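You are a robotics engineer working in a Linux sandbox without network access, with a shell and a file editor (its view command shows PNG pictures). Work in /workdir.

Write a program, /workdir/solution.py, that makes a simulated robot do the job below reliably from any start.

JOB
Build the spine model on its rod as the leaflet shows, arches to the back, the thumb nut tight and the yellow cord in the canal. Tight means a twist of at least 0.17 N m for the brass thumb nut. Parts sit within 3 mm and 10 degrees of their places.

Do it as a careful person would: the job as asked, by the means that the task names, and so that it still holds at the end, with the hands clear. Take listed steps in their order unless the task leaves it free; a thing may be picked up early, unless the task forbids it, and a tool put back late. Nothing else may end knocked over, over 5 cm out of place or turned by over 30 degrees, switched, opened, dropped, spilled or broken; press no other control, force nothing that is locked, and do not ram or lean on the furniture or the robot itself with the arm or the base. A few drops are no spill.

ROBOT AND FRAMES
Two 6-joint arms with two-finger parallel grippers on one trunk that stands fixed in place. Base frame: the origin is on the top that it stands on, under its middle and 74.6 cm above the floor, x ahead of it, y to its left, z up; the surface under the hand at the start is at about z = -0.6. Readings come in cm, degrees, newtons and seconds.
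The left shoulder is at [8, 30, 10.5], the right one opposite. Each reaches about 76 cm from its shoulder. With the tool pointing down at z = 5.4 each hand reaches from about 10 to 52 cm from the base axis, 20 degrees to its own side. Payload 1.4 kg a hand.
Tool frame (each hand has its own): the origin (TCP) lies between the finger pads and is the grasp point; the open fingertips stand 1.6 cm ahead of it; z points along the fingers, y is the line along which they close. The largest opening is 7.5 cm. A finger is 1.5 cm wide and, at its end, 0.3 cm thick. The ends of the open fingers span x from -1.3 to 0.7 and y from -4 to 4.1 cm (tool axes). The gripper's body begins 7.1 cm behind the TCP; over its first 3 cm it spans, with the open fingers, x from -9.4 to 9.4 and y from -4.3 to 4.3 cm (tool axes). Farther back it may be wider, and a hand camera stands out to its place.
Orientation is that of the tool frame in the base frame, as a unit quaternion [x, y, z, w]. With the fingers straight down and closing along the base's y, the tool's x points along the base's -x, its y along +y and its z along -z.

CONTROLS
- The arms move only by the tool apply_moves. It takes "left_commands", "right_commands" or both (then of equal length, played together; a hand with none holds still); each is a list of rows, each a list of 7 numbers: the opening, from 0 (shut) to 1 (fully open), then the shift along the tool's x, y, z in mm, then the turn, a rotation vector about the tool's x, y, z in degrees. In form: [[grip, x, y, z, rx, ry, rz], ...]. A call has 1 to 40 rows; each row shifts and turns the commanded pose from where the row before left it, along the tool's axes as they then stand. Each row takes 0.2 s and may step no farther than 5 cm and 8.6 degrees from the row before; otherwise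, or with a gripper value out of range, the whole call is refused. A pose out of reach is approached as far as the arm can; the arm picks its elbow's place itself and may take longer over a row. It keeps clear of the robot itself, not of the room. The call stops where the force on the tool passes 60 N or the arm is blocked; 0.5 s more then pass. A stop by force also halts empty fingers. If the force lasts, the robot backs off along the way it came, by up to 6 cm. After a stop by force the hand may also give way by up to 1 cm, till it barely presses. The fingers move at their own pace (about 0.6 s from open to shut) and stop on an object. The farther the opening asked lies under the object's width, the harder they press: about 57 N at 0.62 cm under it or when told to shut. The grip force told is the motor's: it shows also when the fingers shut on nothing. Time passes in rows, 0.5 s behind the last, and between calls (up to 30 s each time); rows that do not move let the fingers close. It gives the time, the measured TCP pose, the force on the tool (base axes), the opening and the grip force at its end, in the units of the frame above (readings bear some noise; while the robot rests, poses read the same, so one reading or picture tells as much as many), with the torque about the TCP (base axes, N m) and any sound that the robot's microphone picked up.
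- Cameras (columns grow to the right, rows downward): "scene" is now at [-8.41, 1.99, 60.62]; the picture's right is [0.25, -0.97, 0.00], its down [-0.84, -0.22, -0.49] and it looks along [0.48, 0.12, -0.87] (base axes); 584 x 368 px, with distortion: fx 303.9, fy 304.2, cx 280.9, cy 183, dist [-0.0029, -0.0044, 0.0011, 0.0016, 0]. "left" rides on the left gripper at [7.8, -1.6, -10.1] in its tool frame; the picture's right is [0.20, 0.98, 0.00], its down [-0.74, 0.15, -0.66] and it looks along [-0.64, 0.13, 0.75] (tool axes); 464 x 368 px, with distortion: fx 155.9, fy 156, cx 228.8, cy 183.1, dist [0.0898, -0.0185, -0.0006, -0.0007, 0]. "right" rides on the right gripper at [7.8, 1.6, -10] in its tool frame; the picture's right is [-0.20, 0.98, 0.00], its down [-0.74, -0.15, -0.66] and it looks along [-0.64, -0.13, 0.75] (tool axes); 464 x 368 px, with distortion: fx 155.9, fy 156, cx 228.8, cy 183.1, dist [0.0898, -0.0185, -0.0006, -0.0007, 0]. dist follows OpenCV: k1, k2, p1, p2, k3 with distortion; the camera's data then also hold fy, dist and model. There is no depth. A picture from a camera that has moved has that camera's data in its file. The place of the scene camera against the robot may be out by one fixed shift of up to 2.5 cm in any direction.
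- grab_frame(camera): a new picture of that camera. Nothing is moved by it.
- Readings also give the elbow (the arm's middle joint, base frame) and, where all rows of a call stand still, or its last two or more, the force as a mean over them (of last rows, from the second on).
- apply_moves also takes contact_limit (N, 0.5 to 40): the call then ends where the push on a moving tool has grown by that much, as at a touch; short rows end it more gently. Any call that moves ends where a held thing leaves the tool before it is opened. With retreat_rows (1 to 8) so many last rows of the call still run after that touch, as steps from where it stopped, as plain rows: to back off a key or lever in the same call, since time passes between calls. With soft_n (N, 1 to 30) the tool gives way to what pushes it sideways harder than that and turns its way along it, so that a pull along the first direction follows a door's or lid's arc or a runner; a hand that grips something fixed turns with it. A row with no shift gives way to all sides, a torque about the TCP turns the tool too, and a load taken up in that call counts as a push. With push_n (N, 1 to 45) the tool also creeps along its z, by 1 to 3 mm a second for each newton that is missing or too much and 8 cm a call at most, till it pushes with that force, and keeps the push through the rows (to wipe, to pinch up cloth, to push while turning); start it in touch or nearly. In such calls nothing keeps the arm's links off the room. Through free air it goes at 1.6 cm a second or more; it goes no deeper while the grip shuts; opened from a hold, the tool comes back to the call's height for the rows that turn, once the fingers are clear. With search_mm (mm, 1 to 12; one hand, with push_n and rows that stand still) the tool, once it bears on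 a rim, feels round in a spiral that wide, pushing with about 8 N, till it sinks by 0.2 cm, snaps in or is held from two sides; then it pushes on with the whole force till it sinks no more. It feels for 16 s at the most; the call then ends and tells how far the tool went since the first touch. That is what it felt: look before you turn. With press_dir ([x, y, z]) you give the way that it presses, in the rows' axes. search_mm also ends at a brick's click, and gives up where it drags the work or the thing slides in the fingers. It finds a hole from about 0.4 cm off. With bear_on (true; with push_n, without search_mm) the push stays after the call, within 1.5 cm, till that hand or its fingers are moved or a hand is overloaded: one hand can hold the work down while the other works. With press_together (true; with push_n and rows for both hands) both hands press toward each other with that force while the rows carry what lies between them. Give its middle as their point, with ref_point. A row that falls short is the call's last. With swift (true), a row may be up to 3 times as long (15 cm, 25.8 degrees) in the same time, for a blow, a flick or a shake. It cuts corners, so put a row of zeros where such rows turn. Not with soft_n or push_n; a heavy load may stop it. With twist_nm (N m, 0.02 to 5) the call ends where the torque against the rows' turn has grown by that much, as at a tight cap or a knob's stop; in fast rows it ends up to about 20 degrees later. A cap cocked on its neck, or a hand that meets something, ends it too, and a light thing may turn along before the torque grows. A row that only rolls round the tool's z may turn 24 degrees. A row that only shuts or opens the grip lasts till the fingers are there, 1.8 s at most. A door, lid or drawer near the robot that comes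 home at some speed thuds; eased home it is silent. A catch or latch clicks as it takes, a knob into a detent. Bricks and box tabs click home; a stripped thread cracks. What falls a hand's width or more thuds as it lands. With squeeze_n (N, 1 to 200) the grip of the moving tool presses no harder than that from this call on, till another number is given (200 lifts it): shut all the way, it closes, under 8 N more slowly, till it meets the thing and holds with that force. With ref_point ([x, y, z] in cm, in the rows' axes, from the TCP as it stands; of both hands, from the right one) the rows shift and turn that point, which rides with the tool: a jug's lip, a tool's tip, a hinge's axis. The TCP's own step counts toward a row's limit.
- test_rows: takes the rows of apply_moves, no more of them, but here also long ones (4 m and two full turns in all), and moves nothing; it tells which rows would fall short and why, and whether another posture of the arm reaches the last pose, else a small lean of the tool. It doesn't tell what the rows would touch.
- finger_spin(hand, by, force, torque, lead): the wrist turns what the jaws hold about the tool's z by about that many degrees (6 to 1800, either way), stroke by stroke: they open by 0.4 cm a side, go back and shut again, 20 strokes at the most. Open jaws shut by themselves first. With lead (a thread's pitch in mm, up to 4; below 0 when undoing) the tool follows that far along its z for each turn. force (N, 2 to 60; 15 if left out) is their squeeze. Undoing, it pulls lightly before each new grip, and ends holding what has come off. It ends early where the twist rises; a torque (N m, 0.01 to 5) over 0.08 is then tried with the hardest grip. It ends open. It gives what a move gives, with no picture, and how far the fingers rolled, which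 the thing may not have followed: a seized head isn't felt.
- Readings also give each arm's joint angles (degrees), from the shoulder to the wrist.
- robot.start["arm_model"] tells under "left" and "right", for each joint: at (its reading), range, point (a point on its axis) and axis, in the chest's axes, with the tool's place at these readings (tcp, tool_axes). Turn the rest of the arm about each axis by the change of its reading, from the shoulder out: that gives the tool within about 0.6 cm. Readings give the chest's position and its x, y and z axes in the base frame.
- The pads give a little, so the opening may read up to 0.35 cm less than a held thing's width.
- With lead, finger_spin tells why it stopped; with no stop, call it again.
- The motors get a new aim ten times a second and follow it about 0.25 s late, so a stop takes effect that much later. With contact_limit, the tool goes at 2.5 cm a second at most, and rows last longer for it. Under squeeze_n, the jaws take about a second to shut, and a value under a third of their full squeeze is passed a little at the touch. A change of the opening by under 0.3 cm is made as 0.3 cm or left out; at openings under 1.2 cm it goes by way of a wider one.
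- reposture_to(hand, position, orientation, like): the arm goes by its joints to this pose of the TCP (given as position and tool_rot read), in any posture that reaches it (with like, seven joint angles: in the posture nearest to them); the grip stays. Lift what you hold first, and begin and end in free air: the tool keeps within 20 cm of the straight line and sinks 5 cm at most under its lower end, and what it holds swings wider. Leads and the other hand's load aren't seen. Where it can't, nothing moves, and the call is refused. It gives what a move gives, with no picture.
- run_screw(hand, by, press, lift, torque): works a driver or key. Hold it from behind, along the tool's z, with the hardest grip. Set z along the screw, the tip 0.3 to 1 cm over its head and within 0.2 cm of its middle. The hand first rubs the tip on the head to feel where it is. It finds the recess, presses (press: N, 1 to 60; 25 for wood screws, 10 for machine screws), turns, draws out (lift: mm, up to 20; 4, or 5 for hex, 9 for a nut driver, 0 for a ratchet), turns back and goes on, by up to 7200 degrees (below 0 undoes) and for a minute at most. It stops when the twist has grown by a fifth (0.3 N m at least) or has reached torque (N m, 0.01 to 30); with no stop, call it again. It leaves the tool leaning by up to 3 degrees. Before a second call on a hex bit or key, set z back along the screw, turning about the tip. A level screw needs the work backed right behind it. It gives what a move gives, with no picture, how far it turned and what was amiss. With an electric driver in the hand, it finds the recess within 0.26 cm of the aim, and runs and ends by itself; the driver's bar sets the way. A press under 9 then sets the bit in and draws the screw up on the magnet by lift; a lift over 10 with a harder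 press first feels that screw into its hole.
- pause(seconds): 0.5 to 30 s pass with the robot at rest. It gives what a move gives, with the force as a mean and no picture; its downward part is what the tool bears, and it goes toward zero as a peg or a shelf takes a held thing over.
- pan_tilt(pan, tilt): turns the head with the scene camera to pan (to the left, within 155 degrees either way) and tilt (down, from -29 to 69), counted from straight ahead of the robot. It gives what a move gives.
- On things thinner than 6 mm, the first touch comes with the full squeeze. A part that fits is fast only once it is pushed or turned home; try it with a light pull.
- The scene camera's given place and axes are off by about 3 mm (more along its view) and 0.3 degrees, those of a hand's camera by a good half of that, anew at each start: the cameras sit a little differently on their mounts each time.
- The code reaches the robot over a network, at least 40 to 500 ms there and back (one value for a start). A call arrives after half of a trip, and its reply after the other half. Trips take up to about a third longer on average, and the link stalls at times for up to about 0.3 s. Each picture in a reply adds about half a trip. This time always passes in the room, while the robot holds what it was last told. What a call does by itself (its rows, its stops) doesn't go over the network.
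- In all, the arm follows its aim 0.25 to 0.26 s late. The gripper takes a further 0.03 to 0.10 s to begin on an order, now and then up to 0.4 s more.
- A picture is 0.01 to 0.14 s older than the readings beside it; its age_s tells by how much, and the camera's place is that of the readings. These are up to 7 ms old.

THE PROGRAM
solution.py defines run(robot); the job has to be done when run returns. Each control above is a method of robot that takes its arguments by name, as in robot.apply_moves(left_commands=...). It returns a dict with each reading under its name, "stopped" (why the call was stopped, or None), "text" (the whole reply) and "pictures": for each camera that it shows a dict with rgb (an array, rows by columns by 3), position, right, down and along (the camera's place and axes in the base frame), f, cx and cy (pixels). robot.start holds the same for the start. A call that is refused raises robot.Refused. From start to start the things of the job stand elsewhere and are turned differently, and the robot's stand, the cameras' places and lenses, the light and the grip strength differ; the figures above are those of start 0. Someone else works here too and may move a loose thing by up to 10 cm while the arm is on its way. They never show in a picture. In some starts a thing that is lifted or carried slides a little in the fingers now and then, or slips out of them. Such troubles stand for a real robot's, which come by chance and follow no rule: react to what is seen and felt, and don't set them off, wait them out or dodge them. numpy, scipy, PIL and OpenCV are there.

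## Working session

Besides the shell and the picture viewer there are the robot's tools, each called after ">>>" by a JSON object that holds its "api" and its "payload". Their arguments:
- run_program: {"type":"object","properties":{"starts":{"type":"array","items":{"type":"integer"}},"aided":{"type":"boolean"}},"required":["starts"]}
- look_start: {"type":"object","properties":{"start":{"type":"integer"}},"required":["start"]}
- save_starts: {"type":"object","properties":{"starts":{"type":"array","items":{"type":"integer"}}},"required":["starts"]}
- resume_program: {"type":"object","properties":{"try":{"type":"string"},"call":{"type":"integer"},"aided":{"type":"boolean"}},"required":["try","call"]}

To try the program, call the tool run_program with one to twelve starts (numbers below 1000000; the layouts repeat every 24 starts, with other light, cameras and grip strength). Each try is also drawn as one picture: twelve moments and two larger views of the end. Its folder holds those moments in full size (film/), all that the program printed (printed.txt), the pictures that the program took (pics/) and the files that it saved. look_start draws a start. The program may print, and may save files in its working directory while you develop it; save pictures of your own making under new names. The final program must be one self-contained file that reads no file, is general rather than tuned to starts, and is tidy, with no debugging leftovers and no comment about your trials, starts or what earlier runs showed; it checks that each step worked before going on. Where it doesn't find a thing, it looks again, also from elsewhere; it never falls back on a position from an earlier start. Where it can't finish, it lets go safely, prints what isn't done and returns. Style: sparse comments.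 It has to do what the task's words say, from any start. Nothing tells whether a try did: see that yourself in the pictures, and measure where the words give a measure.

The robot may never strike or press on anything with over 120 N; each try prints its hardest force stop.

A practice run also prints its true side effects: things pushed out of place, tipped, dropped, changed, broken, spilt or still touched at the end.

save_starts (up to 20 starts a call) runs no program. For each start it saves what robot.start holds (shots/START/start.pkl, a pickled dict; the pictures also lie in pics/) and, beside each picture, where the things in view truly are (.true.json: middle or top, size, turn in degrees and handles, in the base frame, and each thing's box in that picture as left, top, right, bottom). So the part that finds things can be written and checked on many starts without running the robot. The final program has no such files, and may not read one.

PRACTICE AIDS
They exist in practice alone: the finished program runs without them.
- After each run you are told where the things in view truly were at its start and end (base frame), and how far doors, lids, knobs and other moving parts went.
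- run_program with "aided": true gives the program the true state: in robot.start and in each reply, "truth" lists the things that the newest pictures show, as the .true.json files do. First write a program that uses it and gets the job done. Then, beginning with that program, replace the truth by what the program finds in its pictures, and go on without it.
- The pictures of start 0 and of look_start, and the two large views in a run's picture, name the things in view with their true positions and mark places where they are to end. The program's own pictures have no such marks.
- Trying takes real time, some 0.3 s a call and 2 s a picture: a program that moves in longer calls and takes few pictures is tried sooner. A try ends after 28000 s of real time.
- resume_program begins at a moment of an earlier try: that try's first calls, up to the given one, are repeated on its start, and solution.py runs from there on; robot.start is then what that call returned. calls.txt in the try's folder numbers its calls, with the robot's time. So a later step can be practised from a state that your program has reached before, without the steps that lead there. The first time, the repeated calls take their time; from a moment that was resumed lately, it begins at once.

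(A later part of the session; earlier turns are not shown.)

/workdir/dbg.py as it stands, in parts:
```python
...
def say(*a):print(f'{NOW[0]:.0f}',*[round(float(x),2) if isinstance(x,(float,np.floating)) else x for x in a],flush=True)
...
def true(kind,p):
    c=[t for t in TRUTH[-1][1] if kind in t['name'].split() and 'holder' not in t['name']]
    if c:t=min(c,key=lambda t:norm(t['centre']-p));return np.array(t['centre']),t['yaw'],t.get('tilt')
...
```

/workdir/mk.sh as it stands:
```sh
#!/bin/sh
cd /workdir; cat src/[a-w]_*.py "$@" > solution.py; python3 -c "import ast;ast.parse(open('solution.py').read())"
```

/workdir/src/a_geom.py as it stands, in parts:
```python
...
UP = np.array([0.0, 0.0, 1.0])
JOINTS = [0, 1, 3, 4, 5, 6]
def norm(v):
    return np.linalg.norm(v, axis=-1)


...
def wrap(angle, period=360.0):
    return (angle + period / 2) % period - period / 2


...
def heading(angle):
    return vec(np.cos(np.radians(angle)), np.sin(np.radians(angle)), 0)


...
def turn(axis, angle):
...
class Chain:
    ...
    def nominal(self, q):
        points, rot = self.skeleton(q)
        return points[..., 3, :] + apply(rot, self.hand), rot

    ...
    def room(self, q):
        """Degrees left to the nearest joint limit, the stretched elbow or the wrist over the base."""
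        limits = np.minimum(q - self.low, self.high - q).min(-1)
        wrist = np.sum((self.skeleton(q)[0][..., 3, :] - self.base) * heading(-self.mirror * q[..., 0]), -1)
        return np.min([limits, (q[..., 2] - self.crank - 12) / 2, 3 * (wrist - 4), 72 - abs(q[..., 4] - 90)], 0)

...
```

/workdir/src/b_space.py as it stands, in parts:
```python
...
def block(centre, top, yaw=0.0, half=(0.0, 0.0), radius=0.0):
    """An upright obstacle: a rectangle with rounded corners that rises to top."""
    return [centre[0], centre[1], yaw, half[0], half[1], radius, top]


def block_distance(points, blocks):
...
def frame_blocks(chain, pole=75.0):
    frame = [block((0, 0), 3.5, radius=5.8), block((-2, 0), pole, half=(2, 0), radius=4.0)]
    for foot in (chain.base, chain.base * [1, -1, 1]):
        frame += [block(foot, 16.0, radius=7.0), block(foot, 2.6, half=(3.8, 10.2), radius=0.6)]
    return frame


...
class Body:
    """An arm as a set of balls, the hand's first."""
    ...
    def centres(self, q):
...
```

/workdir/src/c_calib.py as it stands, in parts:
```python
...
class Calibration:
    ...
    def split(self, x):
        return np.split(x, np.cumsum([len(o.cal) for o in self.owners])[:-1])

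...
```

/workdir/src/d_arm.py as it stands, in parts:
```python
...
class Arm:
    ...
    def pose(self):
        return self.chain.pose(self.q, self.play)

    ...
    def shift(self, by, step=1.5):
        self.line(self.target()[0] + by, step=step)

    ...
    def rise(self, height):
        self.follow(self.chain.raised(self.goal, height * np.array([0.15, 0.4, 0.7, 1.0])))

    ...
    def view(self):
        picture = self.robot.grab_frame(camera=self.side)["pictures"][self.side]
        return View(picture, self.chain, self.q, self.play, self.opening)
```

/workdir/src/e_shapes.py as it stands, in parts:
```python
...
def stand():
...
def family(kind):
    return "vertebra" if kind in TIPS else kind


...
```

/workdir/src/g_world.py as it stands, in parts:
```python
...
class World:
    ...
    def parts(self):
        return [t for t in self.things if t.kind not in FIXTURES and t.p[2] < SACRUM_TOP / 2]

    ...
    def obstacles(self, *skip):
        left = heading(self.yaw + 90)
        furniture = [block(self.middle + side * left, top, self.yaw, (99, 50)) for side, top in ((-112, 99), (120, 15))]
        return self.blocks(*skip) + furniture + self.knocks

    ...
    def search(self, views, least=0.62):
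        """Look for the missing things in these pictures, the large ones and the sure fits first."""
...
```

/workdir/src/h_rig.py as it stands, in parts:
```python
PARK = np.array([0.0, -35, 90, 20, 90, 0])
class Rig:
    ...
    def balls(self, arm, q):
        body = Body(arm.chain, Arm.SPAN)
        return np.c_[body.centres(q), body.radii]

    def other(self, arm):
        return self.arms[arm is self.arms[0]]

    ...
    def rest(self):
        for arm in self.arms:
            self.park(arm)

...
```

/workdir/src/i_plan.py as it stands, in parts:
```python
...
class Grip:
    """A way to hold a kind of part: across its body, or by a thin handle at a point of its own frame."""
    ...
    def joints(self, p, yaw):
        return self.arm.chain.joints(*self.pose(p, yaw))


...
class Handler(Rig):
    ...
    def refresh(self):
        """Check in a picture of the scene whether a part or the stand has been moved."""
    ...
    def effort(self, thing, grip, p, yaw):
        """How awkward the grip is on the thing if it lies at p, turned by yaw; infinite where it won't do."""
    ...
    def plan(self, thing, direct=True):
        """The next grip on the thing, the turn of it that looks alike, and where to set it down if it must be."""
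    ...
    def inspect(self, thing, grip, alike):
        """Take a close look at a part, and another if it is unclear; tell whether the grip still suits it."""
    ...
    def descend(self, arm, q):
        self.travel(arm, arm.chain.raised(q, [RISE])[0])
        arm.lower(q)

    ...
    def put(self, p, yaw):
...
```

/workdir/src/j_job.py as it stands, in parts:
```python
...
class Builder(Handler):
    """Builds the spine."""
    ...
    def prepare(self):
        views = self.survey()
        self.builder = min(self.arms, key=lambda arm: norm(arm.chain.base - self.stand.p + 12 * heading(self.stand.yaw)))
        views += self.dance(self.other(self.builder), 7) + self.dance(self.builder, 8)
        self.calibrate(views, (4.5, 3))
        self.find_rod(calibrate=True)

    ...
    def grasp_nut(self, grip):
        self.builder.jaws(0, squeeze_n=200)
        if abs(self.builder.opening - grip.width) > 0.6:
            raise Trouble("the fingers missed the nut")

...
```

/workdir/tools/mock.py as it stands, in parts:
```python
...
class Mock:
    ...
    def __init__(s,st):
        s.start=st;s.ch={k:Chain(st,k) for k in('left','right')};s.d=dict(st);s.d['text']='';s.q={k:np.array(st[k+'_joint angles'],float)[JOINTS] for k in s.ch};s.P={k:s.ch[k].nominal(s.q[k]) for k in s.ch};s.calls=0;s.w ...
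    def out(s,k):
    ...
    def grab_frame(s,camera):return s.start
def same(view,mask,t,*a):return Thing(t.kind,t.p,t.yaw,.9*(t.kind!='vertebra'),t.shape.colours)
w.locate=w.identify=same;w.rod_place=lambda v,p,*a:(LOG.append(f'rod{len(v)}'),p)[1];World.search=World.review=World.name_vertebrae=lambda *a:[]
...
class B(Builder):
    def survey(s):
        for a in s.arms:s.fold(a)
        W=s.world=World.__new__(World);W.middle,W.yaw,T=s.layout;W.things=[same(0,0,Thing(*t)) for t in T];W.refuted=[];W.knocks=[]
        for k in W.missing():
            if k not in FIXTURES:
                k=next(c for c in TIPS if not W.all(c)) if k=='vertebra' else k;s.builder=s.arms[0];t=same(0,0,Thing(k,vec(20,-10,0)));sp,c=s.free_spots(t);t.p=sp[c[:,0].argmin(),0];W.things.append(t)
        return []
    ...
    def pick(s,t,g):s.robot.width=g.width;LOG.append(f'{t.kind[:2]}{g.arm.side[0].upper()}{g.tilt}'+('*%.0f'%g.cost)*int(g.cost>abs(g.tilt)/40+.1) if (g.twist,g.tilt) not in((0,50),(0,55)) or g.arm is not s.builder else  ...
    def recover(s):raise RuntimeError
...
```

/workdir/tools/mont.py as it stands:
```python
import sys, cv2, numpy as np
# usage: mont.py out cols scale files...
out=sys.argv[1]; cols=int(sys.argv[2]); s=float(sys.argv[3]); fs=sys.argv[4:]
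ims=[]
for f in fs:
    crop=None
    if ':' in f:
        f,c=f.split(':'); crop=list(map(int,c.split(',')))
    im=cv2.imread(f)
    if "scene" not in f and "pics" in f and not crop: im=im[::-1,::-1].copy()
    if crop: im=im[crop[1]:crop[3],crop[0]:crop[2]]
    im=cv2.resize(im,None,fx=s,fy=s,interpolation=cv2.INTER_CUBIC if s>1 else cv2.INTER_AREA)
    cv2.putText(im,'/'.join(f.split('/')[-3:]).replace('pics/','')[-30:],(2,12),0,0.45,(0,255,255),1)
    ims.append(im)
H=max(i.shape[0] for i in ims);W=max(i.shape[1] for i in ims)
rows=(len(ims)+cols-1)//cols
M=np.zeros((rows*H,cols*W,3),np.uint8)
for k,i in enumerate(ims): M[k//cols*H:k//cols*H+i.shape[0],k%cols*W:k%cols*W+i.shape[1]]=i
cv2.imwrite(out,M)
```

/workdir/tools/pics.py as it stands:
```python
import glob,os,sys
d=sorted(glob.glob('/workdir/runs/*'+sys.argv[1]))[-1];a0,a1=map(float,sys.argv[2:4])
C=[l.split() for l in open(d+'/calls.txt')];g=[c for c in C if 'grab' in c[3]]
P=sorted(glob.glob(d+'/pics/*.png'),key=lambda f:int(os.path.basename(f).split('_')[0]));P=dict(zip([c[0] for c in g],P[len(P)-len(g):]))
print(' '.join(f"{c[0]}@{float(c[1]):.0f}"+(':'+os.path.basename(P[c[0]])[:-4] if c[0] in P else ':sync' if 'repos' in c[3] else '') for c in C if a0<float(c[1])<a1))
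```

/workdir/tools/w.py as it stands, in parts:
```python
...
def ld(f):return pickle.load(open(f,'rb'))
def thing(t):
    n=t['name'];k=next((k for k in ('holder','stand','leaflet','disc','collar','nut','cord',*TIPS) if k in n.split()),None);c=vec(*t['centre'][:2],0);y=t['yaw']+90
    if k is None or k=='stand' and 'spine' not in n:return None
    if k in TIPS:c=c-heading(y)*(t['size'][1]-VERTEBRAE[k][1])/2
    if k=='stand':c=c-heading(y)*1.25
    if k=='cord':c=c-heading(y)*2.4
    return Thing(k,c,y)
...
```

View /workdir/v/a.png

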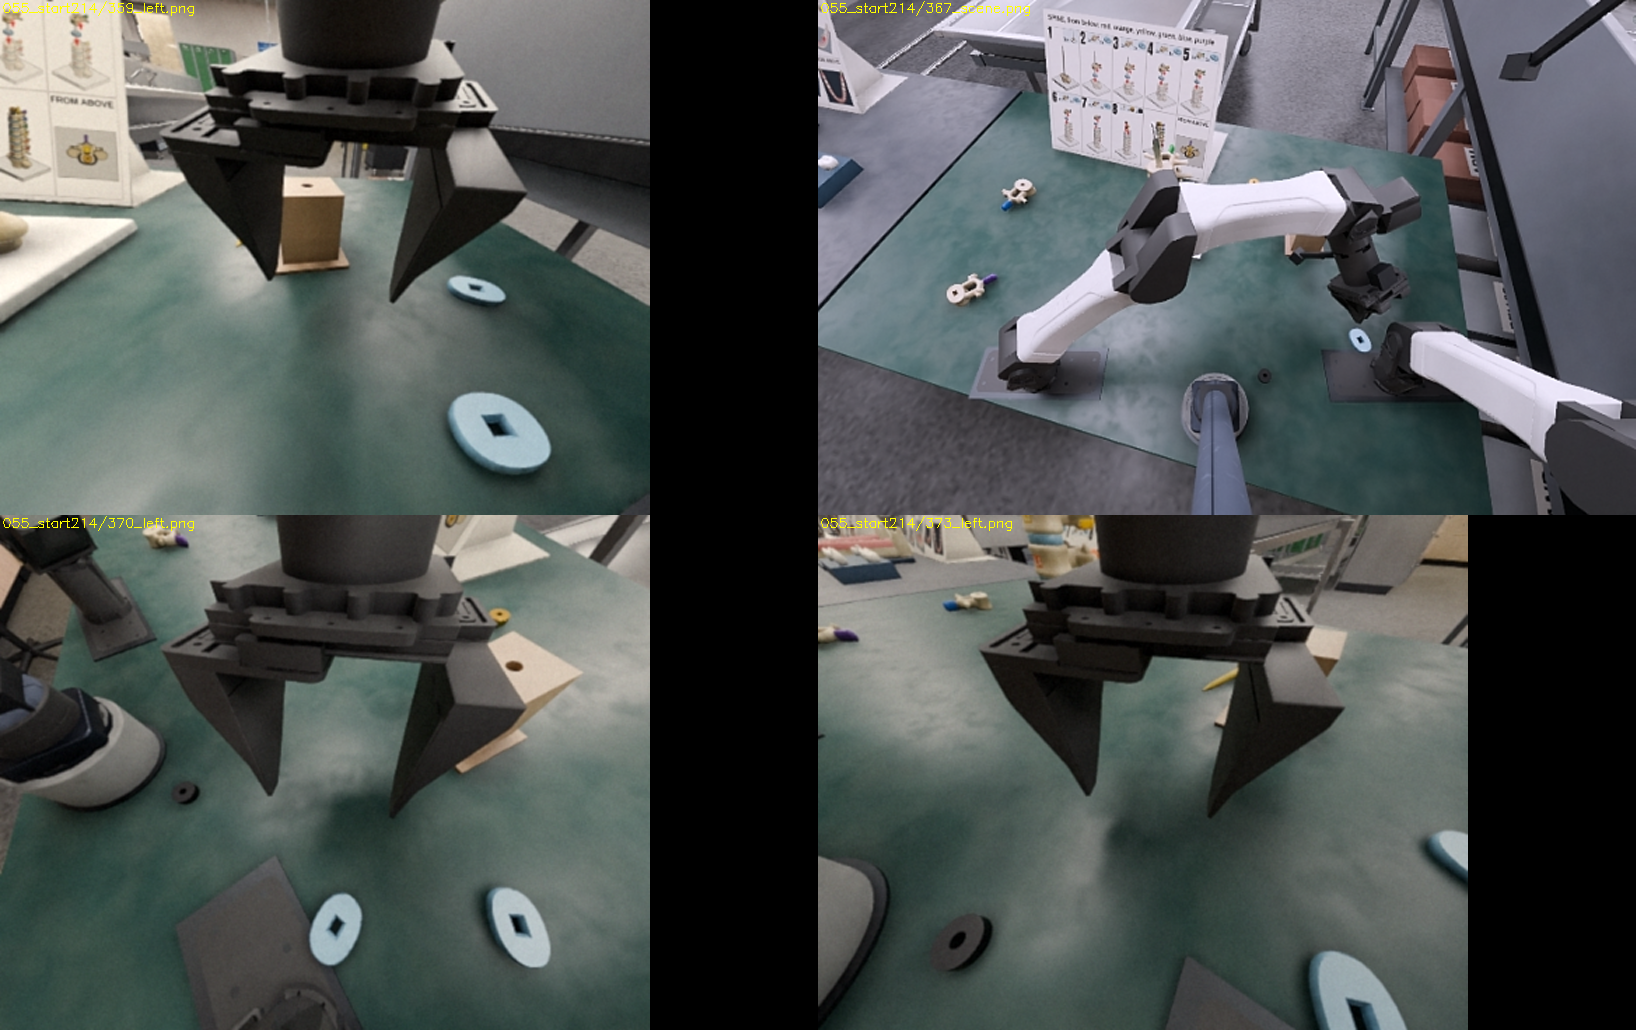

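```bash
cd /workdir && cat > tools/limit.py <<'E'
import sys;sys.path.insert(0,'tools')
from mock import *
def setup(n):
    m=Mock(ld(f'shots/{n%24}/start.pkl'));j=B(m);j.layout=ld('v/layouts.pkl')[n];j.survey()
    j.builder=min(j.arms,key=lambda arm:norm(arm.chain.base-j.stand.p+12*heading(j.stand.yaw)));return j
def terms(j,arm,q,blocks,opening):
    b=Body(arm.chain,opening);c,r,n=b.centres(q),b.radii,len(b.tool);F=frame_blocks(arm.chain);o=j.balls(j.other(arm),PARK)
    T={'things':(block_distance(c,blocks)-r).min(),'table':(c[:,2]-r)[6:].min()}
    for name,f in zip(('foot','pole','own','ownplate','oth','othplate'),F):T[name]=(block_distance(c[:-3],[f])-r[:-3]).min()
    T['self']=(norm(c[:n,None]-c[None,-6:])-r[:n,None]-r[-6:]).min()-.5
    T['arm']=(norm(c[::2,None]-o[:,:3])-r[::2,None]-o[:,3]).min()-4
    return T
if __name__=='__main__':
  for n in range(24):
    j=setup(n)
    for t in j.world.parts():
        if t.kind!='disc':continue
        res={}
        for arm in j.arms:
            for tw in range(0,360,15):
                for tilt in(-35,-20,0,12,25,36,44,51):
                    g=Grip(arm,'disc',tw,tilt);q=g.joints(t.p,t.yaw)
                    if arm.chain.room(q)>2.5:
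                        T=terms(j,arm,q,j.world.obstacles(*j.world.parts()),g.opening);k=abs(wrap(tw,90));m=min(T.values())
                        if k not in res or m>res[k][0]:res[k]=(m,arm.side[0],tw,tilt,{a:round(float(b),1) for a,b in T.items() if b<.5})
        if res.get(0,[-9])[0]<.6:
            print(n,t.p[:2],round(t.yaw))
            for k in sorted(res):print('    ',k,'%.2f'%res[k][0],*res[k][1:])
E
python3 tools/limit.py
```

```text
7 [ 70.1 -48.3] 8
     0.0 0.29 r 0 51 {'table': 0.3}
     15.0 0.29 r 345 51 {'table': 0.3}
     30.0 0.29 r 330 51 {'table': 0.3}
     45.0 0.29 r 315 51 {'table': 0.3}
12 [12.3 19.8] -64
     0.0 0.15 l 90 -20 {'ownplate': 0.1}
     15.0 0.66 l 75 -20 {}
     30.0 1.34 l 60 0 {}
     45.0 1.59 l 45 -20 {}
14 [ 53.1 -14.8] -64
     0.0 0.55 r 0 0 {}
     15.0 2.31 r 345 -20 {}
     30.0 2.30 r 330 -20 {}
     45.0 1.76 r 135 36 {}
16 [49.5 15. ] 98
     0.0 0.56 l 180 12 {}
     15.0 2.07 r 345 44 {}
     30.0 2.07 r 330 44 {}
     45.0 1.39 r 315 44 {}
22 [ 13.9 -24.5] -12
     0.0 0.06 l 270 51 {'table': 0.3, 'oth': 0.1, 'othplate': 0.1}
     15.0 0.29 l 255 51 {'table': 0.3, 'othplate': 0.4}
     30.0 0.54 l 240 44 {}
     45.0 1.22 l 225 44 {}
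```

```bash
cd /workdir && cat > tools/miss.py <<'E'
import glob,os,sys
# find recoveries: "mv sync mv scene" patterns
for r in sys.argv[1:]:
    d=sorted(glob.glob('/workdir/runs/*'+r))[-1]
    C=[l.split() for l in open(d+'/calls.txt')];g=[c for c in C if 'grab' in c[3]]
    P=sorted(glob.glob(d+'/pics/*.png'),key=lambda f:int(os.path.basename(f).split('_')[0]));P=dict(zip([c[0] for c in g],P[len(P)-len(g):]))
    s=''.join('S' if 'scene' in P.get(c[0],'') else 'H' if c[0] in P else 'y' if 'repos' in c[3] else 'm' for c in C)
    import re
    for m in re.finditer('H(m+)ymS(y?m+H)',s):
        print(r,C[m.start()][:2],len(m[1]),*[os.path.basename(P[C[i][0]]) for i in range(m.start(),m.end()) if C[i][0] in P])
E
python3 tools/miss.py 049_start200 049_start202 055_start215 055_start218 055_start214
```

```text
049_start200 ['342', '651.6'] 5 368_left.png 376_scene.png 379_left.png
049_start202 ['56', '158.8'] 5 069_right.png 078_scene.png 081_right.png
049_start202 ['86', '209.5'] 5 103_left.png 112_scene.png 116_right.png
055_start215 ['233', '448.5'] 5 256_right.png 264_scene.png 267_right.png
055_start218 ['442', '835.4'] 5 467_right.png 475_scene.png 478_right.png
055_start214 ['332', '614.3'] 5 359_left.png 367_scene.png 370_left.png
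```

```bash
cd /workdir && python3 tools/pics.py 049_start200 630 720; A=runs/049_start200/pics; B=runs/049_start202/pics; C=runs/055_start215/pics; D=runs/055_start218/pics; python3 tools/mont.py v/a.png 3 0.9 $A/368_left.png $A/376_scene.png $A/379_left.png $B/069_right.png $B/078_scene.png $B/081_right.png $B/103_left.png $B/112_scene.png $B/116_right.png $C/256_right.png $C/264_scene.png $C/267_right.png $D/467_right.png $D/475_scene.png $D/478_right.png
```

```text
330@632 331@632:357_scene 332@633 333@635 334@636 335@638 336@640 337@641 338@642 339@642:365_scene 340@645:sync 341@652 342@652:368_left 343@655 344@656 345@657 346@659 347@660 348@661:sync 349@662 350@662:376_scene 351@665:sync 352@668 353@668:379_left 354@671 355@673 356@674 357@675 358@676 359@677:sync 360@678 361@678:387_scene 362@681:sync 363@685 364@686:390_left 365@690 366@691 367@692 368@693 369@694 370@697 371@699 372@700 373@701 374@702 375@702:401_scene 376@704:sync 377@708 378@708:404_left 379@713 380@715 381@716 382@717 383@718
```

View /workdir/v/a.png

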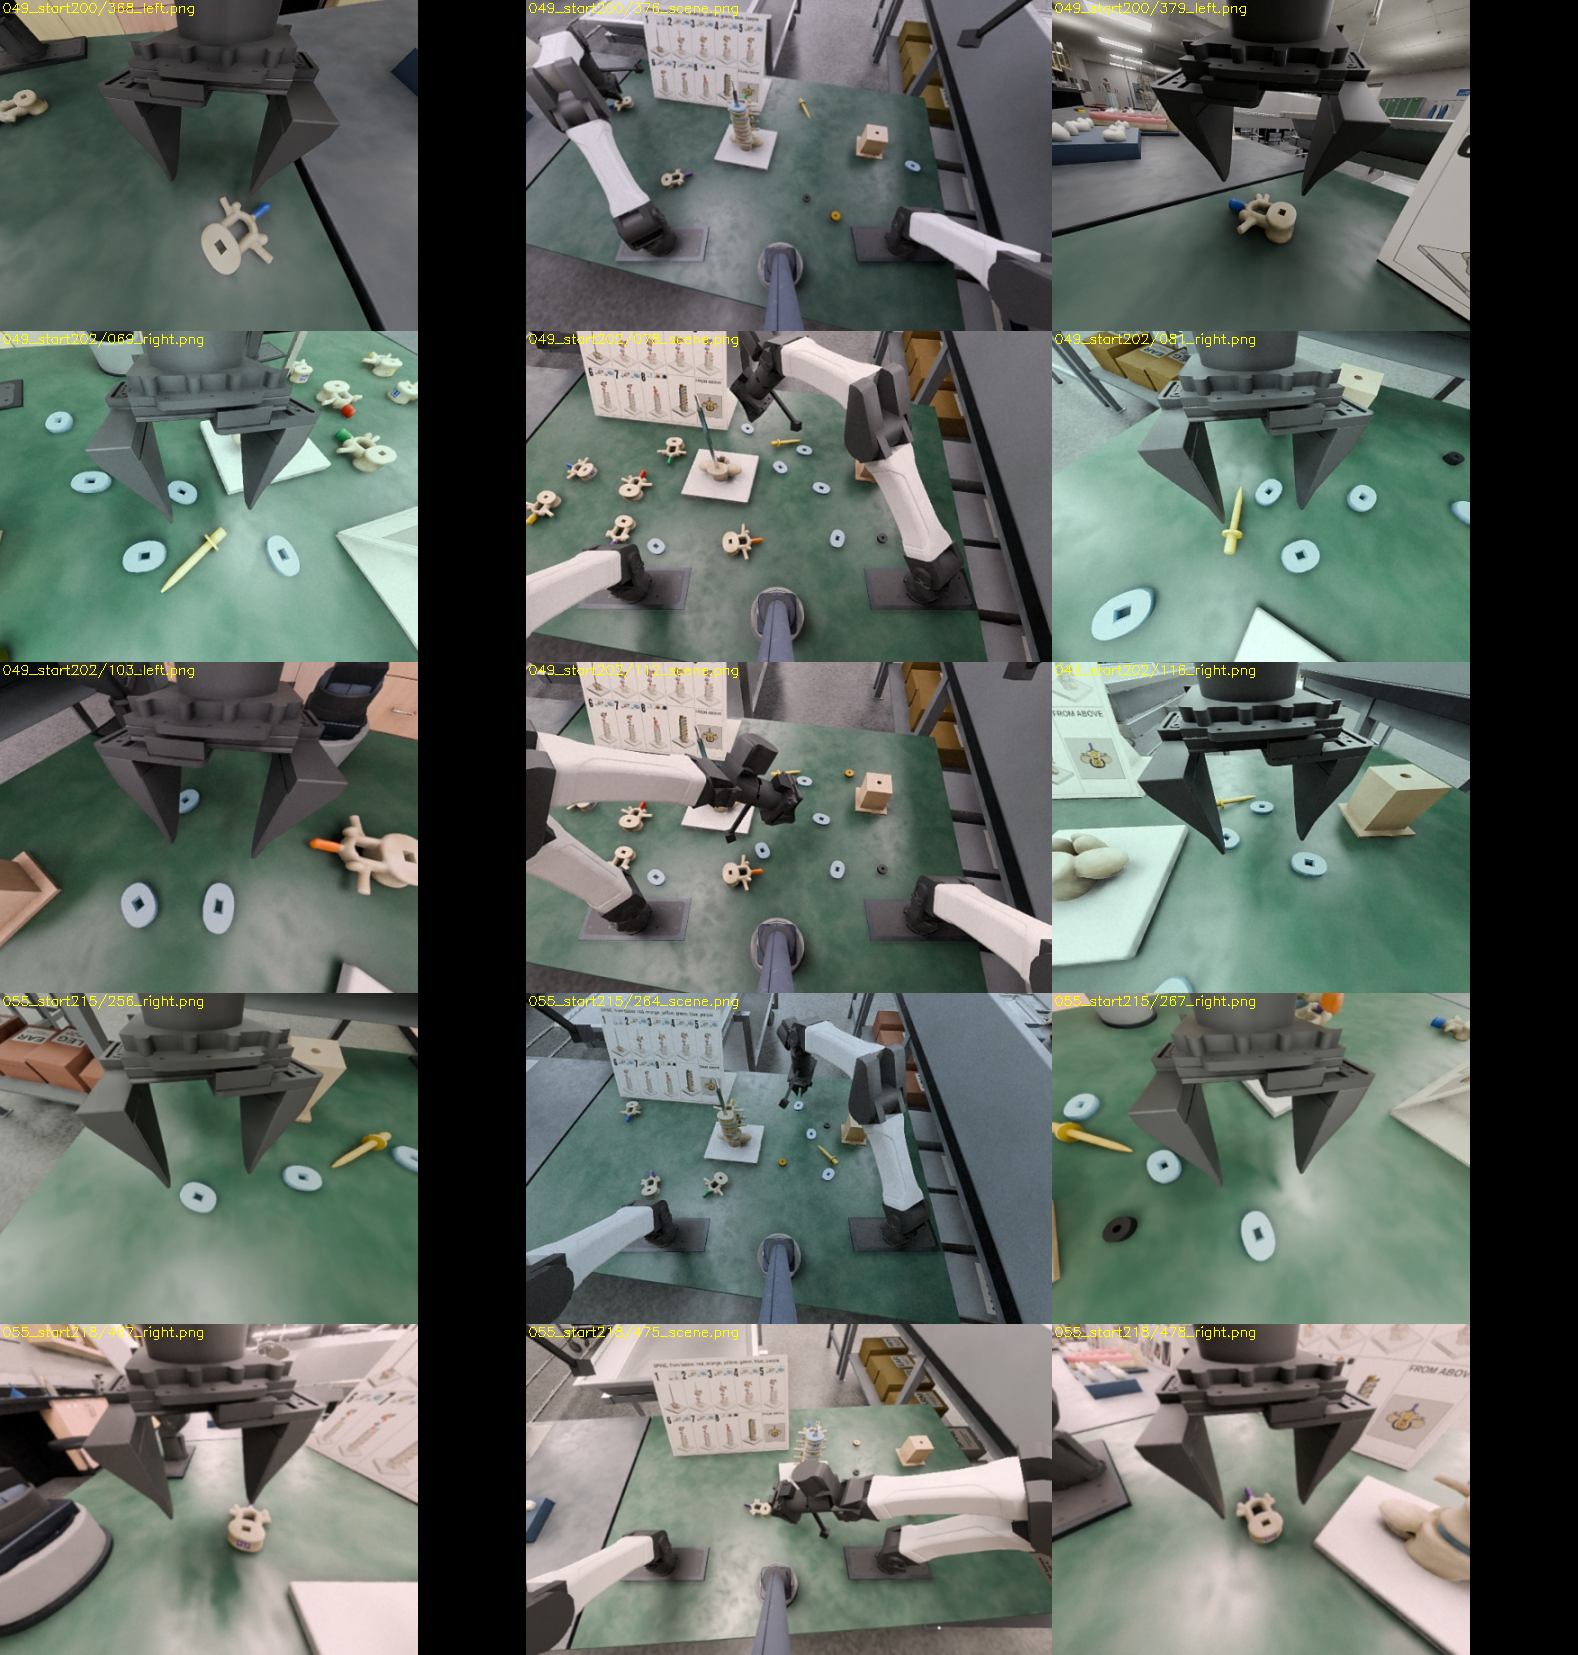

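```bash
cd /workdir && cat > x12.py <<'E'

def trial(j,t,g,alike,touch):
    arm=g.arm
    if not j.inspect(t,g,alike) and (t not in j.world.things or not j.inspect(t,g,alike)):say('X nolook',t.kind);return
    t.yaw+=alike;before=true(t.kind,t.p);low=np.nan
    if touch:
        arm.grip=min(g.opening/7.5,1);j.descend(arm,g.joints(t.p,t.yaw))
        def tip():
            p,r=arm.pose();return p[2]+1.6*r[2,2]-abs(r[2])@[.7,g.opening/2+.3,0]
        arm.shift(-(tip()+1.0)*UP,step=.3);low=tip();arm.rise(5)
    p,yaw=t.p.copy(),t.yaw;ok=True;n=len(MOV)
    try:j.pick(t,g)
    except Trouble as e:ok=False
    op=arm.opening
    d=[m[3] for m in MOV[n:] if 'squeeze_n' in m[2]]
    err=(arm.chain.pose(np.array(MOV[[m[3] is d[0] for m in MOV].index(True)-1][3][arm.side+'_joint angles'])[JOINTS])[0]-g.pose(p,yaw)[0])@turn(2,yaw+g.twist) if d else None
    try:
        if ok:j.put(p,yaw)
        else:j.recover()
    except Trouble as e:say('X',e);j.recover()
    j.failed.clear();arm.view();aft=true(t.kind,p)
    say('X',t.kind,arm.side[0],'r%.0f'%norm((p-arm.chain.base)[:2]),'tw',g.twist,'tilt',g.tilt,'OK' if ok else 'MISS','op %.2f/%.2f'%(op,g.width),'touch %.2f'%low,'err',err,'moved',*(((aft[0]-before[0])@turn(2,yaw+g.twist),wrap(aft[1]-before[1])) if aft and before else ()))
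def main(robot):
    j=Builder(robot);j.prepare();todo=[]
    for t in j.world.parts():
        pl=j.plan(t,False) if family(t.kind) in('disc','vertebra') else None
        if pl:todo.append((10*abs(wrap(pl[0].twist,90))+norm((t.p-pl[0].arm.chain.base)[:2]),t,pl))
    for _,t,(g,a,s) in sorted(todo,key=lambda x:-x[0])[:6]:
        try:trial(j,t,g,a,True)
        except Trouble as e:say('X',e);j.recover()
    for kind,twists in(('disc',(15,30,45,60,75)),('vertebra',(12,25))):
        for tw in twists:
            for tilt in(0,44,-20):
                j.rest();j.refresh();C=[]
                for t in j.world.parts():
                    if family(t.kind)==kind:
                        for arm in j.arms:
                            for s in(tw,-tw,180+tw,180-tw):
                                g=Grip(arm,t.kind,s,tilt);C.append((j.effort(t,g,t.p,np.array([t.yaw]))[0],t,g))
                e,t,g=min(C,key=lambda c:c[0])
                try:trial(j,t,g,0,False)
                except Trouble as e:say('X',e);j.recover()
    j.rest()
E
./mk.sh dbg.py x12.py
```

```text
(no output)
```

>>> {"api": "run_program", "payload": {"starts": [200,202,214,215], "aided": true}}

```text
start 200: the program ran to its end; ended at 832 s after 505 calls; force stops 0; side effects: none; picture: runs/056_start200/film.png
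truly, at the start (base frame, cm): spinal disc middle [42.8, -5.7, -0.3], turned -57.0 degrees; red tipped vertebra middle [51.3, 45.7, 0.6], turned -123.0 degrees; spinal disc middle [29.1, -41.1, -0.3], turned 55.0 degrees; orange tipped vertebra middle [10.7, 10.0, 0.6], turned 9.0 degrees; spinal disc middle [53.0, -12.3, -0.3], turned 176.0 degrees; yellow tipped vertebra middle [35.6, 51.5, 0.5], turned 57.0 degrees; spinal disc middle [48.5, -21.5, -0.3], turned -108.0 degrees; green tipped vertebra middle [39.2, 30.3, 0.5], turned 142.0 degrees; spinal disc middle [42.3, -15.0, -0.3], turned 173.0 degrees; blue tipped vertebra middle [54.0, 58.8, 0.5], turned 18.0 degrees; spinal disc middle [27.9, -9.2, -0.3], turned 25.0 degrees; purple tipped vertebra middle [24.6, 30.5, 0.4], turned -158.0 degrees; black collar middle [18.3, -7.6, -0.3], turned 134.0 degrees; spinal cord model middle [53.8, -9.2, 0.1], turned 112.0 degrees; brass thumb nut middle [12.9, -14.9, 0.0], turned 70.0 degrees; cord holder middle [36.3, -29.2, 3.2], turned -102.0 degrees
truly, at the end (base frame, cm): spinal disc middle [42.7, -5.9, -0.3], turned -58.0 degrees; red tipped vertebra middle [51.3, 45.5, 0.6], turned -123.0 degrees; spinal disc middle [28.7, -41.6, -0.3], turned 55.0 degrees; orange tipped vertebra middle [10.3, 10.3, 0.6], turned 18.0 degrees; spinal disc middle [52.8, -12.2, -0.3], turned 175.0 degrees; yellow tipped vertebra middle [35.6, 51.5, 0.5], turned 57.0 degrees; spinal disc middle [48.8, -21.7, -0.3], turned -108.0 degrees; green tipped vertebra middle [39.3, 30.1, 0.5], turned 144.0 degrees; spinal disc middle [44.7, -12.6, -0.3], turned -111.0 degrees; blue tipped vertebra middle [53.7, 58.6, 0.5], turned 20.0 degrees; spinal disc middle [28.4, -8.2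, -0.3], turned 53.0 degrees; purple tipped vertebra middle [24.6, 30.5, 0.4], turned -158.0 degrees; black collar middle [18.3, -7.6, -0.3], turned 134.0 degrees; spinal cord model middle [53.8, -9.2, 0.1], turned 112.0 degrees; brass thumb nut middle [12.9, -14.9, 0.0], turned 70.0 degrees

start 202: the program ran to its end; ended at 775 s after 487 calls; force stops 0; side effects: none; picture: runs/056_start202/film.png
truly, at the start (base frame, cm): spinal disc middle [37.5, -0.6, 0.2], turned 38.0 degrees; red tipped vertebra middle [31.6, 36.5, 1.1], turned -102.0 degrees; spinal disc middle [50.5, 7.1, 0.2], turned -8.0 degrees; orange tipped vertebra middle [15.7, 7.8, 1.1], turned -171.0 degrees; spinal disc middle [16.9, -13.8, 0.2], turned -17.0 degrees; yellow tipped vertebra middle [24.3, 58.1, 1.0], turned 68.0 degrees; spinal disc middle [30.8, -11.2, 0.2], turned 67.0 degrees; green tipped vertebra middle [42.4, 29.3, 1.0], turned 86.0 degrees; spinal disc middle [14.9, 27.6, 0.2], turned -126.0 degrees; blue tipped vertebra middle [36.4, 53.2, 1.0], turned -22.0 degrees; spinal disc middle [43.5, -7.4, 0.2], turned -108.0 degrees; purple tipped vertebra middle [17.7, 36.7, 0.9], turned 75.0 degrees; black collar middle [17.0, -24.2, 0.2], turned -31.0 degrees; spinal cord model middle [46.4, -2.5, 0.6], turned -163.0 degrees; brass thumb nut middle [46.1, -20.3, 0.5], turned -72.0 degrees; cord holder middle [36.9, -25.0, 3.7], turned -99.0 degrees
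truly, at the end (base frame, cm): spinal disc middle [39.0, 2.5, 0.2], turned 43.0 degrees; red tipped vertebra middle [31.9, 36.6, 1.1], turned -95.0 degrees; spinal disc middle [50.4, 7.1, 0.2], turned -7.0 degrees; orange tipped vertebra middle [15.7, 7.8, 1.1], turned -171.0 degrees; spinal disc middle [16.7, -13.9, 0.2], turned -16.0 degrees; yellow tipped vertebra middle [24.3, 58.1, 1.0], turned 68.0 degrees; spinal disc middle [23.7, -12.8, 0.2], turned -114.0 degrees; green tipped vertebra middle [42.4, 29.2, 1.0], turned 84.0 degrees; spinal disc middle [14.9, 27.6, 0.2], turned -126.0 degrees; blue tipped vertebra middle [36.4, 53.1, 1.0], turned -21.0 degrees; spinal disc middle [46.2, -6.2, 0.2], turned -153.0 degrees; purple tipped vertebra middle [17.7, 36.7, 0.9], turned 75.0 degrees; black collar middle [17.0, -24.2, 0.2], turned -31.0 degrees; spinal cord model middle [47.1, -2.2, 0.6], turned -146.0 degrees; brass thumb nut middle [46.1, -20.3, 0.5], turned -72.0 degrees

start 214: the program ran to its end; ended at 820 s after 501 calls; force stops 0; side effects: none; picture: runs/056_start214/film.png
truly, at the start (base frame, cm): spinal disc middle [29.4, -7.1, 0.2], turned 71.0 degrees; red tipped vertebra middle [38.3, 27.8, 1.0], turned -159.0 degrees; spinal disc middle [40.9, -23.3, 0.2], turned 98.0 degrees; orange tipped vertebra middle [22.0, 10.0, 1.0], turned 59.0 degrees; spinal disc middle [13.8, -0.7, 0.2], turned -37.0 degrees; yellow tipped vertebra middle [47.2, 58.2, 1.0], turned 158.0 degrees; spinal disc middle [24.3, -14.5, 0.2], turned 117.0 degrees; green tipped vertebra middle [20.6, 26.9, 1.0], turned -127.0 degrees; spinal disc middle [13.9, -24.5, 0.2], turned -102.0 degrees; blue tipped vertebra middle [45.0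, 46.0, 1.0], turned 62.0 degrees; spinal disc middle [22.5, -32.7, 0.2], turned 54.0 degrees; purple tipped vertebra middle [21.6, 47.0, 0.9], turned -142.0 degrees; black collar middle [5.5, -8.5, 0.2], turned -130.0 degrees; spinal cord model middle [40.1, -13.6, 0.6], turned 59.0 degrees; brass thumb nut middle [49.4, -9.3, 0.5], turned -100.0 degrees; cord holder middle [33.3, -19.1, 3.7], turned -96.0 degrees
truly, at the end (base frame, cm): spinal disc middle [30.6, -6.5, 0.2], turned 40.0 degrees; red tipped vertebra middle [38.7, 27.7, 1.0], turned -154.0 degrees; orange tipped vertebra middle [22.0, 10.3, 1.0], turned 63.0 degrees; spinal disc middle [13.5, -3.7, 0.2], turned -74.0 degrees; yellow tipped vertebra middle [47.2, 58.2, 1.0], turned 157.0 degrees; spinal disc middle [24.3, -14.5, 0.2], turned 117.0 degrees; green tipped vertebra middle [20.6, 26.9, 1.0], turned -127.0 degrees; spinal disc middle [11.5, -26.5, 0.2], turned -137.0 degrees; blue tipped vertebra middle [45.0, 46.0, 1.0], turned 62.0 degrees; spinal disc middle [22.6, -32.5, 0.2], turned 53.0 degrees; purple tipped vertebra middle [21.6, 47.1, 0.9], turned -141.0 degrees; black collar middle [5.5, -8.5, 0.2], turned -130.0 degrees; spinal cord model middle [40.1, -13.6, 0.6], turned 59.0 degrees; brass thumb nut middle [49.4, -9.3, 0.5], turned -100.0 degrees

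start 215: the program ran to its end; ended at 846 s after 508 calls; force stops 0; side effects: none; picture: runs/056_start215/film.png
truly, at the start (base frame, cm): spinal disc middle [34.2, -3.8, -0.1], turned 39.0 degrees; red tipped vertebra middle [43.8, 39.5, 0.8], turned -32.0 degrees; spinal disc middle [51.9, -7.6, -0.1], turned -19.0 degrees; orange tipped vertebra middle [20.8, 59.8, 0.8], turned 64.0 degrees; spinal disc middle [23.3, -15.1, -0.1], turned 144.0 degrees; yellow tipped vertebra middle [32.9, 54.7, 0.8], turned -85.0 degrees; spinal disc middle [38.7, -11.1, -0.1], turned -6.0 degrees; green tipped vertebra middle [19.2, 18.8, 0.7], turned 49.0 degrees; spinal disc middle [42.1, -5.1, -0.1], turned 12.0 degrees; blue tipped vertebra middle [48.9, 54.0, 0.7], turned 90.0 degrees; spinal disc middle [51.2, 12.3, -0.1], turned 127.0 degrees; black collar middle [42.6, -16.9, 0.0], turned 159.0 degrees; spinal cord model middle [30.3, -15.6, 0.3], turned -56.0 degrees; brass thumb nut middle [27.4, -1.2, 0.2], turned 42.0 degrees; cord holder middle [38.5, -25.4, 3.4], turned -97.0 degrees; spine stand middle [35.3, 14.3, 13.2], turned -97.0 degrees
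truly, at the end (base frame, cm): spinal disc middle [37.9, -4.0, -0.1], turned -38.0 degrees; red tipped vertebra middle [43.8, 39.5, 0.8], turned -32.0 degrees; spinal disc middle [52.0, -7.4, -0.1], turned -20.0 degrees; orange tipped vertebra middle [20.8, 59.8, 0.8], turned 64.0 degrees; spinal disc middle [23.7, -18.1, -0.1], turned 91.0 degrees; yellow tipped vertebra middle [33.2, 54.8, 0.8], turned -94.0 degrees; spinal disc middle [37.5, -12.7, -0.1], turned 37.0 degrees; green tipped vertebra middle [19.3, 19.2, 0.7], turned 48.0 degrees; spinal disc middle [42.6, -5.3, -0.1], turned -44.0 degrees; blue tipped vertebra middle [48.9, 53.9, 0.7], turned 89.0 degrees; spinal disc middle [51.2, 12.3, -0.1], turned 127.0 degrees; purple tipped vertebra middle [20.4, 37.8, 0.6], turned -75.0 degrees; black collar middle [42.6, -16.9, 0.0], turned 159.0 degrees; spinal cord model middle [30.3, -15.6, 0.3], turned -56.0 degrees; brass thumb nut middle [27.4, -1.2, 0.2], turned 42.0 degrees
```

```bash
cd /workdir && python3 - <<'E'
import re,collections
S=collections.defaultdict(list)
for n in(200,202,214,215):
    for l in open(f'runs/056_start{n}/printed.txt'):
        w=l.split()
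        if len(w)>8 and w[1]=='X' and w[5]=='tw':
            if w[13]!='nan':print(n,*w[2:5],w[6],w[8],*w[9:])
            else:
                tw=abs((int(float(w[6]))+90)%180-90)
                S[('disc' if w[2]=='disc' else 'vert',tw,int(w[8]))].append(w[9][0]+w[11][:4]+'/'+w[-1])
        elif len(w)>1 and w[1]=='X':print(n,l.strip()[:100])
for k in sorted(S):print(*k,*S[k])
E
```

```text
200 disc r r50 15 0 OK op 4.37/4.34 touch 0.07 err [ 0.05 -0.19 -0.04] moved [-0.14 -0.18 0. ] -1.0
200 blue l r56 0 12 OK op 4.64/4.24 touch 0.20 err [-0.03 0.01 -0.01] moved [-0.1 0.35 0. ] 2.0
200 red l r47 0 0 OK op 5.02/5.03 touch 0.20 err [-0.03 -0.18 -0.08] moved [ 0.11 -0.17 0. ] 0.0
200 disc r r44 0 0 OK op 4.33/4.35 touch 0.18 err [-0.01 0.02 0.04] moved [-0.19 -0.12 0. ] -1.0
200 disc r r43 0 0 OK op 4.33/4.35 touch 0.01 err [-0.05 0.06 -0.03] moved [ 0.35 -0.1 0. ] 0.0
200 disc r r39 90 0 OK op 3.04/3.10 touch 0.07 err [ 0.11 -0.06 0.09] moved [0. 0. 0.] 0.0
202 158 X the left arm stopped: fell short
202 disc r r58 165 36 OK op 4.32/4.34 touch 0.10 err [-0. -0.04 0.43] moved [-0.04 0.09 0. ] 1.0
202 disc r r44 90 25 OK op 3.05/3.10 touch -0.07 err [-0.02 0.08 -0.05] moved [ 0.13 -0.06 0. ] -1.0
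202 disc r r43 90 0 OK op 3.07/3.10 touch -0.01 err [-0.15 -0.09 -0.13] moved [0. 0. 0.] 0.0
202 green l r39 180 0 OK op 4.44/4.44 touch -0.03 err [-0.11 0.01 -0.12] moved [-0.09 -0.11 0. ] -1.0
202 blue l r36 0 0 OK op 4.25/4.24 touch 0.06 err [-0.04 0.08 -0.14] moved [-0.09 -0.04 0. ] 1.0
214 disc l r55 45 44 MISS op 0.00/3.98 touch -0.01 err [-0.01 -0.01 -0.17] moved [3.11 0.33 0. ] -35.0
214 yellow l r52 180 25 OK op 4.62/4.64 touch 0.12 err [ 0.05 -0.03 0.16] moved [0. 0. 0.] -1.0
214 blue l r44 180 0 OK op 4.22/4.24 touch 0.02 err [-0.08 -0.03 -0.18] moved [0. 0. 0.] 0.0
214 orange r r43 180 0 OK op 4.85/4.84 touch 0.31 err [ 0.07 0.07 -0.05] moved [-0.03 -0.14 0. ] 0.0
214 disc r r35 0 0 OK op 4.33/4.35 touch 0.17 err [ 0.16 -0.16 0.05] moved [-0.1 0.01 0. ] 1.0
214 disc r r32 90 0 OK op 3.07/3.10 touch 0.12 err [0.08 0.05 0.04] moved [0. 0. 0.] 0.0
215 blue l r52 180 25 OK op 4.24/4.24 touch 0.06 err [-0.16 0. 0.18] moved [ 0. -0.1 0. ] -1.0
215 disc r r52 90 25 OK op 3.02/3.10 touch -0.00 err [-0.03 0.03 -0.16] moved [0.03 0.22 0. ] -1.0
215 green r r50 180 0 OK op 4.43/4.44 touch 0.03 err [0.07 0.03 0.2 ] moved [0. 0. 0.] 1.0
215 disc l r49 90 36 OK op 3.02/3.10 touch -0.04 err [-0.02 0.06 0.07] moved [0. 0. 0.] 0.0
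215 disc r r45 90 0 OK op 3.04/3.10 touch -0.03 err [-0.05 -0.12 -0.12] moved [0. 0. 0.] 0.0
215 disc r r39 90 0 OK op 3.02/3.10 touch -0.09 err [0.01 0. 0.23] moved [0. 0. 0.] 1.0
disc 15 -20 O4.37/0.0 O4.37/0.0 O4.37/0.0 O4.35/-1.0
disc 15 0 O4.37/0.0 O4.37/0.0 O4.37/-1.0 O4.35/1.0
disc 15 44 O4.37/0.0 O4.37/0.0 O4.37/-1.0 O4.30/-1.0
disc 30 -20 O4.18/0.0 O4.18/0.0 O4.18/0.0 O4.16/0.0
disc 30 0 O4.18/0.0 O4.18/1.0 O4.18/0.0 O4.14/1.0
disc 30 44 O4.18/0.0 O4.18/0.0 O4.18/0.0 O4.14/0.0
disc 45 -20 O3.95/1.0 O3.79/-6.0 O3.92/0.0 O3.17/-56.0
disc 45 0 O3.91/2.0 M0.00/-174.0 O3.92/-2.0 O3.02/42.0
disc 45 44 M0.00/76.0 M0.00/-44.0 M0.00/-36.0 M0.00/-53.0
disc 60 -20 O3.57/1.0 O3.60/0.0 O3.55/-1.0 M0.00/-79.0
disc 60 0 O3.61/0.0 O3.60/-1.0 O3.59/0.0 O3.13/39.0
disc 60 44 O3.04/27.0 M0.00/5.0 O3.03/-29.0 O3.02/-36.0
disc 75 -20 O3.19/0.0 O3.24/0.0 O3.22/0.0 O3.17/2.0
disc 75 0 O3.23/-1.0 O3.19/-1.0 O3.22/0.0 O3.17/-2.0
disc 75 44 O3.19/-2.0 O3.24/1.0 O3.22/0.0 O3.19/-1.0
vert 12 -20 O4.90/0.0 O5.11/6.0 O5.18/5.0 O4.64/-6.0
vert 12 0 O4.90/1.0 O5.09/-1.0 O4.88/2.0 O4.45/1.0
vert 12 44 O4.90/-1.0 O4.49/-1.0 O4.88/-1.0 O4.64/0.0
vert 25 -20 O4.86/9.0 O4.99/2.0 O4.25/1.0 O4.66/-3.0
vert 25 0 O4.37/0.0 O4.97/1.0 O4.70/1.0 O4.35/-3.0
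vert 25 44 O4.33/2.0 O4.90/-1.0 O4.70/2.0 O4.54/0.0
```

```bash
cd /workdir && grep -h "would meet\|out of reach" runs/0[3-5]*/printed.txt | cut -c1-330 | head -3; grep -c "would meet\|out of reach" runs/0[2-5]*/printed.txt | grep -v ':0' | sed 's/runs\///;s/\/printed.txt//' | tr '\n' ' '
```

```text
239   !! 121 None ["left hand out of reach, approached as far as the arm can: row 3 (row 3: the arm would meet the robot's body; short by 0.5 cm and 0.0 degrees)"]
516   !! 275 None ["left hand out of reach, approached as far as the arm can: row 3 (row 3: the arm would meet the robot's body; short by 0.6 cm and 0.0 degrees)"]
669   !! 316 None ["right hand out of reach, approached as far as the arm can: row 2 (row 2: the arm would meet the robot's body; short by 0.4 cm and 0.0 degrees)"]
020_start35:1 036_start52:1 036_start53:1 037_start70:1 041_start105:1 056_start202:1 
```

```bash
cd /workdir && cat > tools/short.py <<'E'
import sys;sys.path.insert(0,'tools')
from limit import *
import re
for r in sys.argv[1:]:
    try:j=job(r)
    except Exception as e:print(r,e);continue
    M=j.D['mov']
    for i,(n,k,kw,d) in enumerate(M):
        txt=[l for l in open(glob.glob(f'runs/{r}/printed.txt')[0]) if f'!! {n} ' in l and 'would meet' in l]
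        if txt:
            s='left' if 'left_commands' in kw else 'right';arm=j.arms[s=='right'];q=np.array(d[s+'_joint angles'])[JOINTS];arm.chain.cal=arm.chain.cal*0
            T=terms(j,arm,q,[block((999,0),1)],d[s+'_opening']);p,rot=arm.chain.nominal(q)
            print(r,n,s,len(kw[s+'_commands']),'rows',re.search(r'\(row.*\)',txt[0])[0][:90],'\n   q',q,'p',p,{a:round(float(b),1) for a,b in T.items() if b<4})
E
python3 tools/short.py 020_start35 036_start52 036_start53 037_start70 041_start105 056_start202
```

```text
020_start35 345 right 2 rows (row 2: the arm would meet the robot's body; short by 0.9 cm and 1.0 degrees) 
   q [  2.  -15.4 138.9  69.1 100.9 -38. ] p [ 16.48 -35.44   5.53] {'own': 1.0, 'ownplate': 3.8, 'self': 3.1}
036_start52 121 left 3 rows (row 3: the arm would meet the robot's body; short by 0.5 cm and 0.0 degrees) 
   q [-107.8  -24.1  148.6   50.5   73.1  108.3] p [ 8.86 49.92  3.78] {'own': 3.3, 'ownplate': 3.6}
036_start53 275 left 3 rows (row 3: the arm would meet the robot's body; short by 0.6 cm and 0.0 degrees) 
   q [108.  -29.2 154.   48.8 141.4  85.8] p [11.21 12.84  3.39] {'table': 1.9, 'pole': 3.7, 'own': 3.1, 'ownplate': 2.5}
037_start70 316 right 2 rows (row 2: the arm would meet the robot's body; short by 0.4 cm and 0.0 degrees) 
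   q [ 10.2 -11.3 136.2  74.1  83.2  24.8] p [ 14.06 -24.68   6.19] {'own': -0.2, 'ownplate': 3.1, 'self': 3.5}
041_start105 309 left 2 rows (row 2: the arm would meet the robot's body; short by 0.5 cm and 0.0 degrees) 
   q [ 80.8  -3.  147.9 -20.2  81.2  -3.2] p [ 9.61 -6.62  3.07] {'table': 0.6, 'foot': 1.3, 'pole': 0.5}
056_start202 58 left 4 rows (row 4: the arm would meet the robot's body; short by 0.3 cm and 0.0 degrees) 
   q [  9.9  13.2 134.2  66.7  88.3   3. ] p [14.92 27.7   1.38] {'table': 0.8, 'own': 0.1, 'ownplate': 3.0, 'self': -0.2}
```

```bash
cd /workdir && cat > tools/moved.py <<'E'
import sys;sys.path.insert(0,'tools')
from w import *
N=0
for d in sorted(glob.glob('runs/0[2-5]*_start*')):
    if not os.path.exists(d+'/D.pkl'):continue
    D=ld(d+'/D.pkl')
    if D['start']['clock']>1 or not D.get('truth'):continue
    N+=1;M=D['mov'];T0=[t for _,L in D['truth'][:5] for t in L];seen=[]
    grabs=[(m[3]['clock'],np.array(m[3][s+'_position'])) for m in M for s in('left','right') if s+'_commands' in m[2] and m[3][s+'_position'][2]<4]
    for tm,L in D['truth'][1:]:
        for t in L:
            c=np.array(t['centre'])
            if not thing(t) or c[2]>4 and not any(k in t['name'] for k in('stand','leaf')):continue
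            prev=[u for u in D['truth'][0][1]+seen if u['name']==t['name']]
            if prev and (len(prev)>=6 or 'disc' not in t['name']) and min(norm(u['centre']-c) for u in prev)>2 and not any(g<tm and norm((p-c)[:2])<6 for g,p in grabs):
                print(d[5:],round(tm),t['name'][:12],c,'%.1f'%min(norm(u['centre']-c) for u in prev),end='; ')
            if not prev or min(norm(u['centre']-c) for u in prev)>.5:seen.append(t)
print(N)
E
python3 tools/moved.py
```

```text
020_start35 264 orange tippe [15.3 11.4  0.8] 4.4; 020_start35 271 orange tippe [17.2 10.2  0.8] 2.2; 036_start54 186 green tipped [49.7 31.1  0.7] 6.4; 037_start64 450 yellow tippe [22.6 60.6  0.4] 8.7; 040_start105 343 leaflet [69.  29.8 12.4] 3.6; 040_start138 329 spinal disc [ 51.8 -32.5   0.3] 3.7; 041_start113 164 spinal disc [17.1 -3.8  0. ] 8.7; 041_start117 214 red tipped v [36.9 56.7  0.8] 5.8; 054_start200 318 orange tippe [15.9 10.5  0.6] 5.2; 054_start204 185 spinal disc [19.5 23.3 -0.2] 6.8; 054_start206 414 spinal disc [ 44.1 -40.6  -0.3] 7.0; 056_start202 452 spinal disc [ 23.4 -12.7   0.2] 6.6; 44
```

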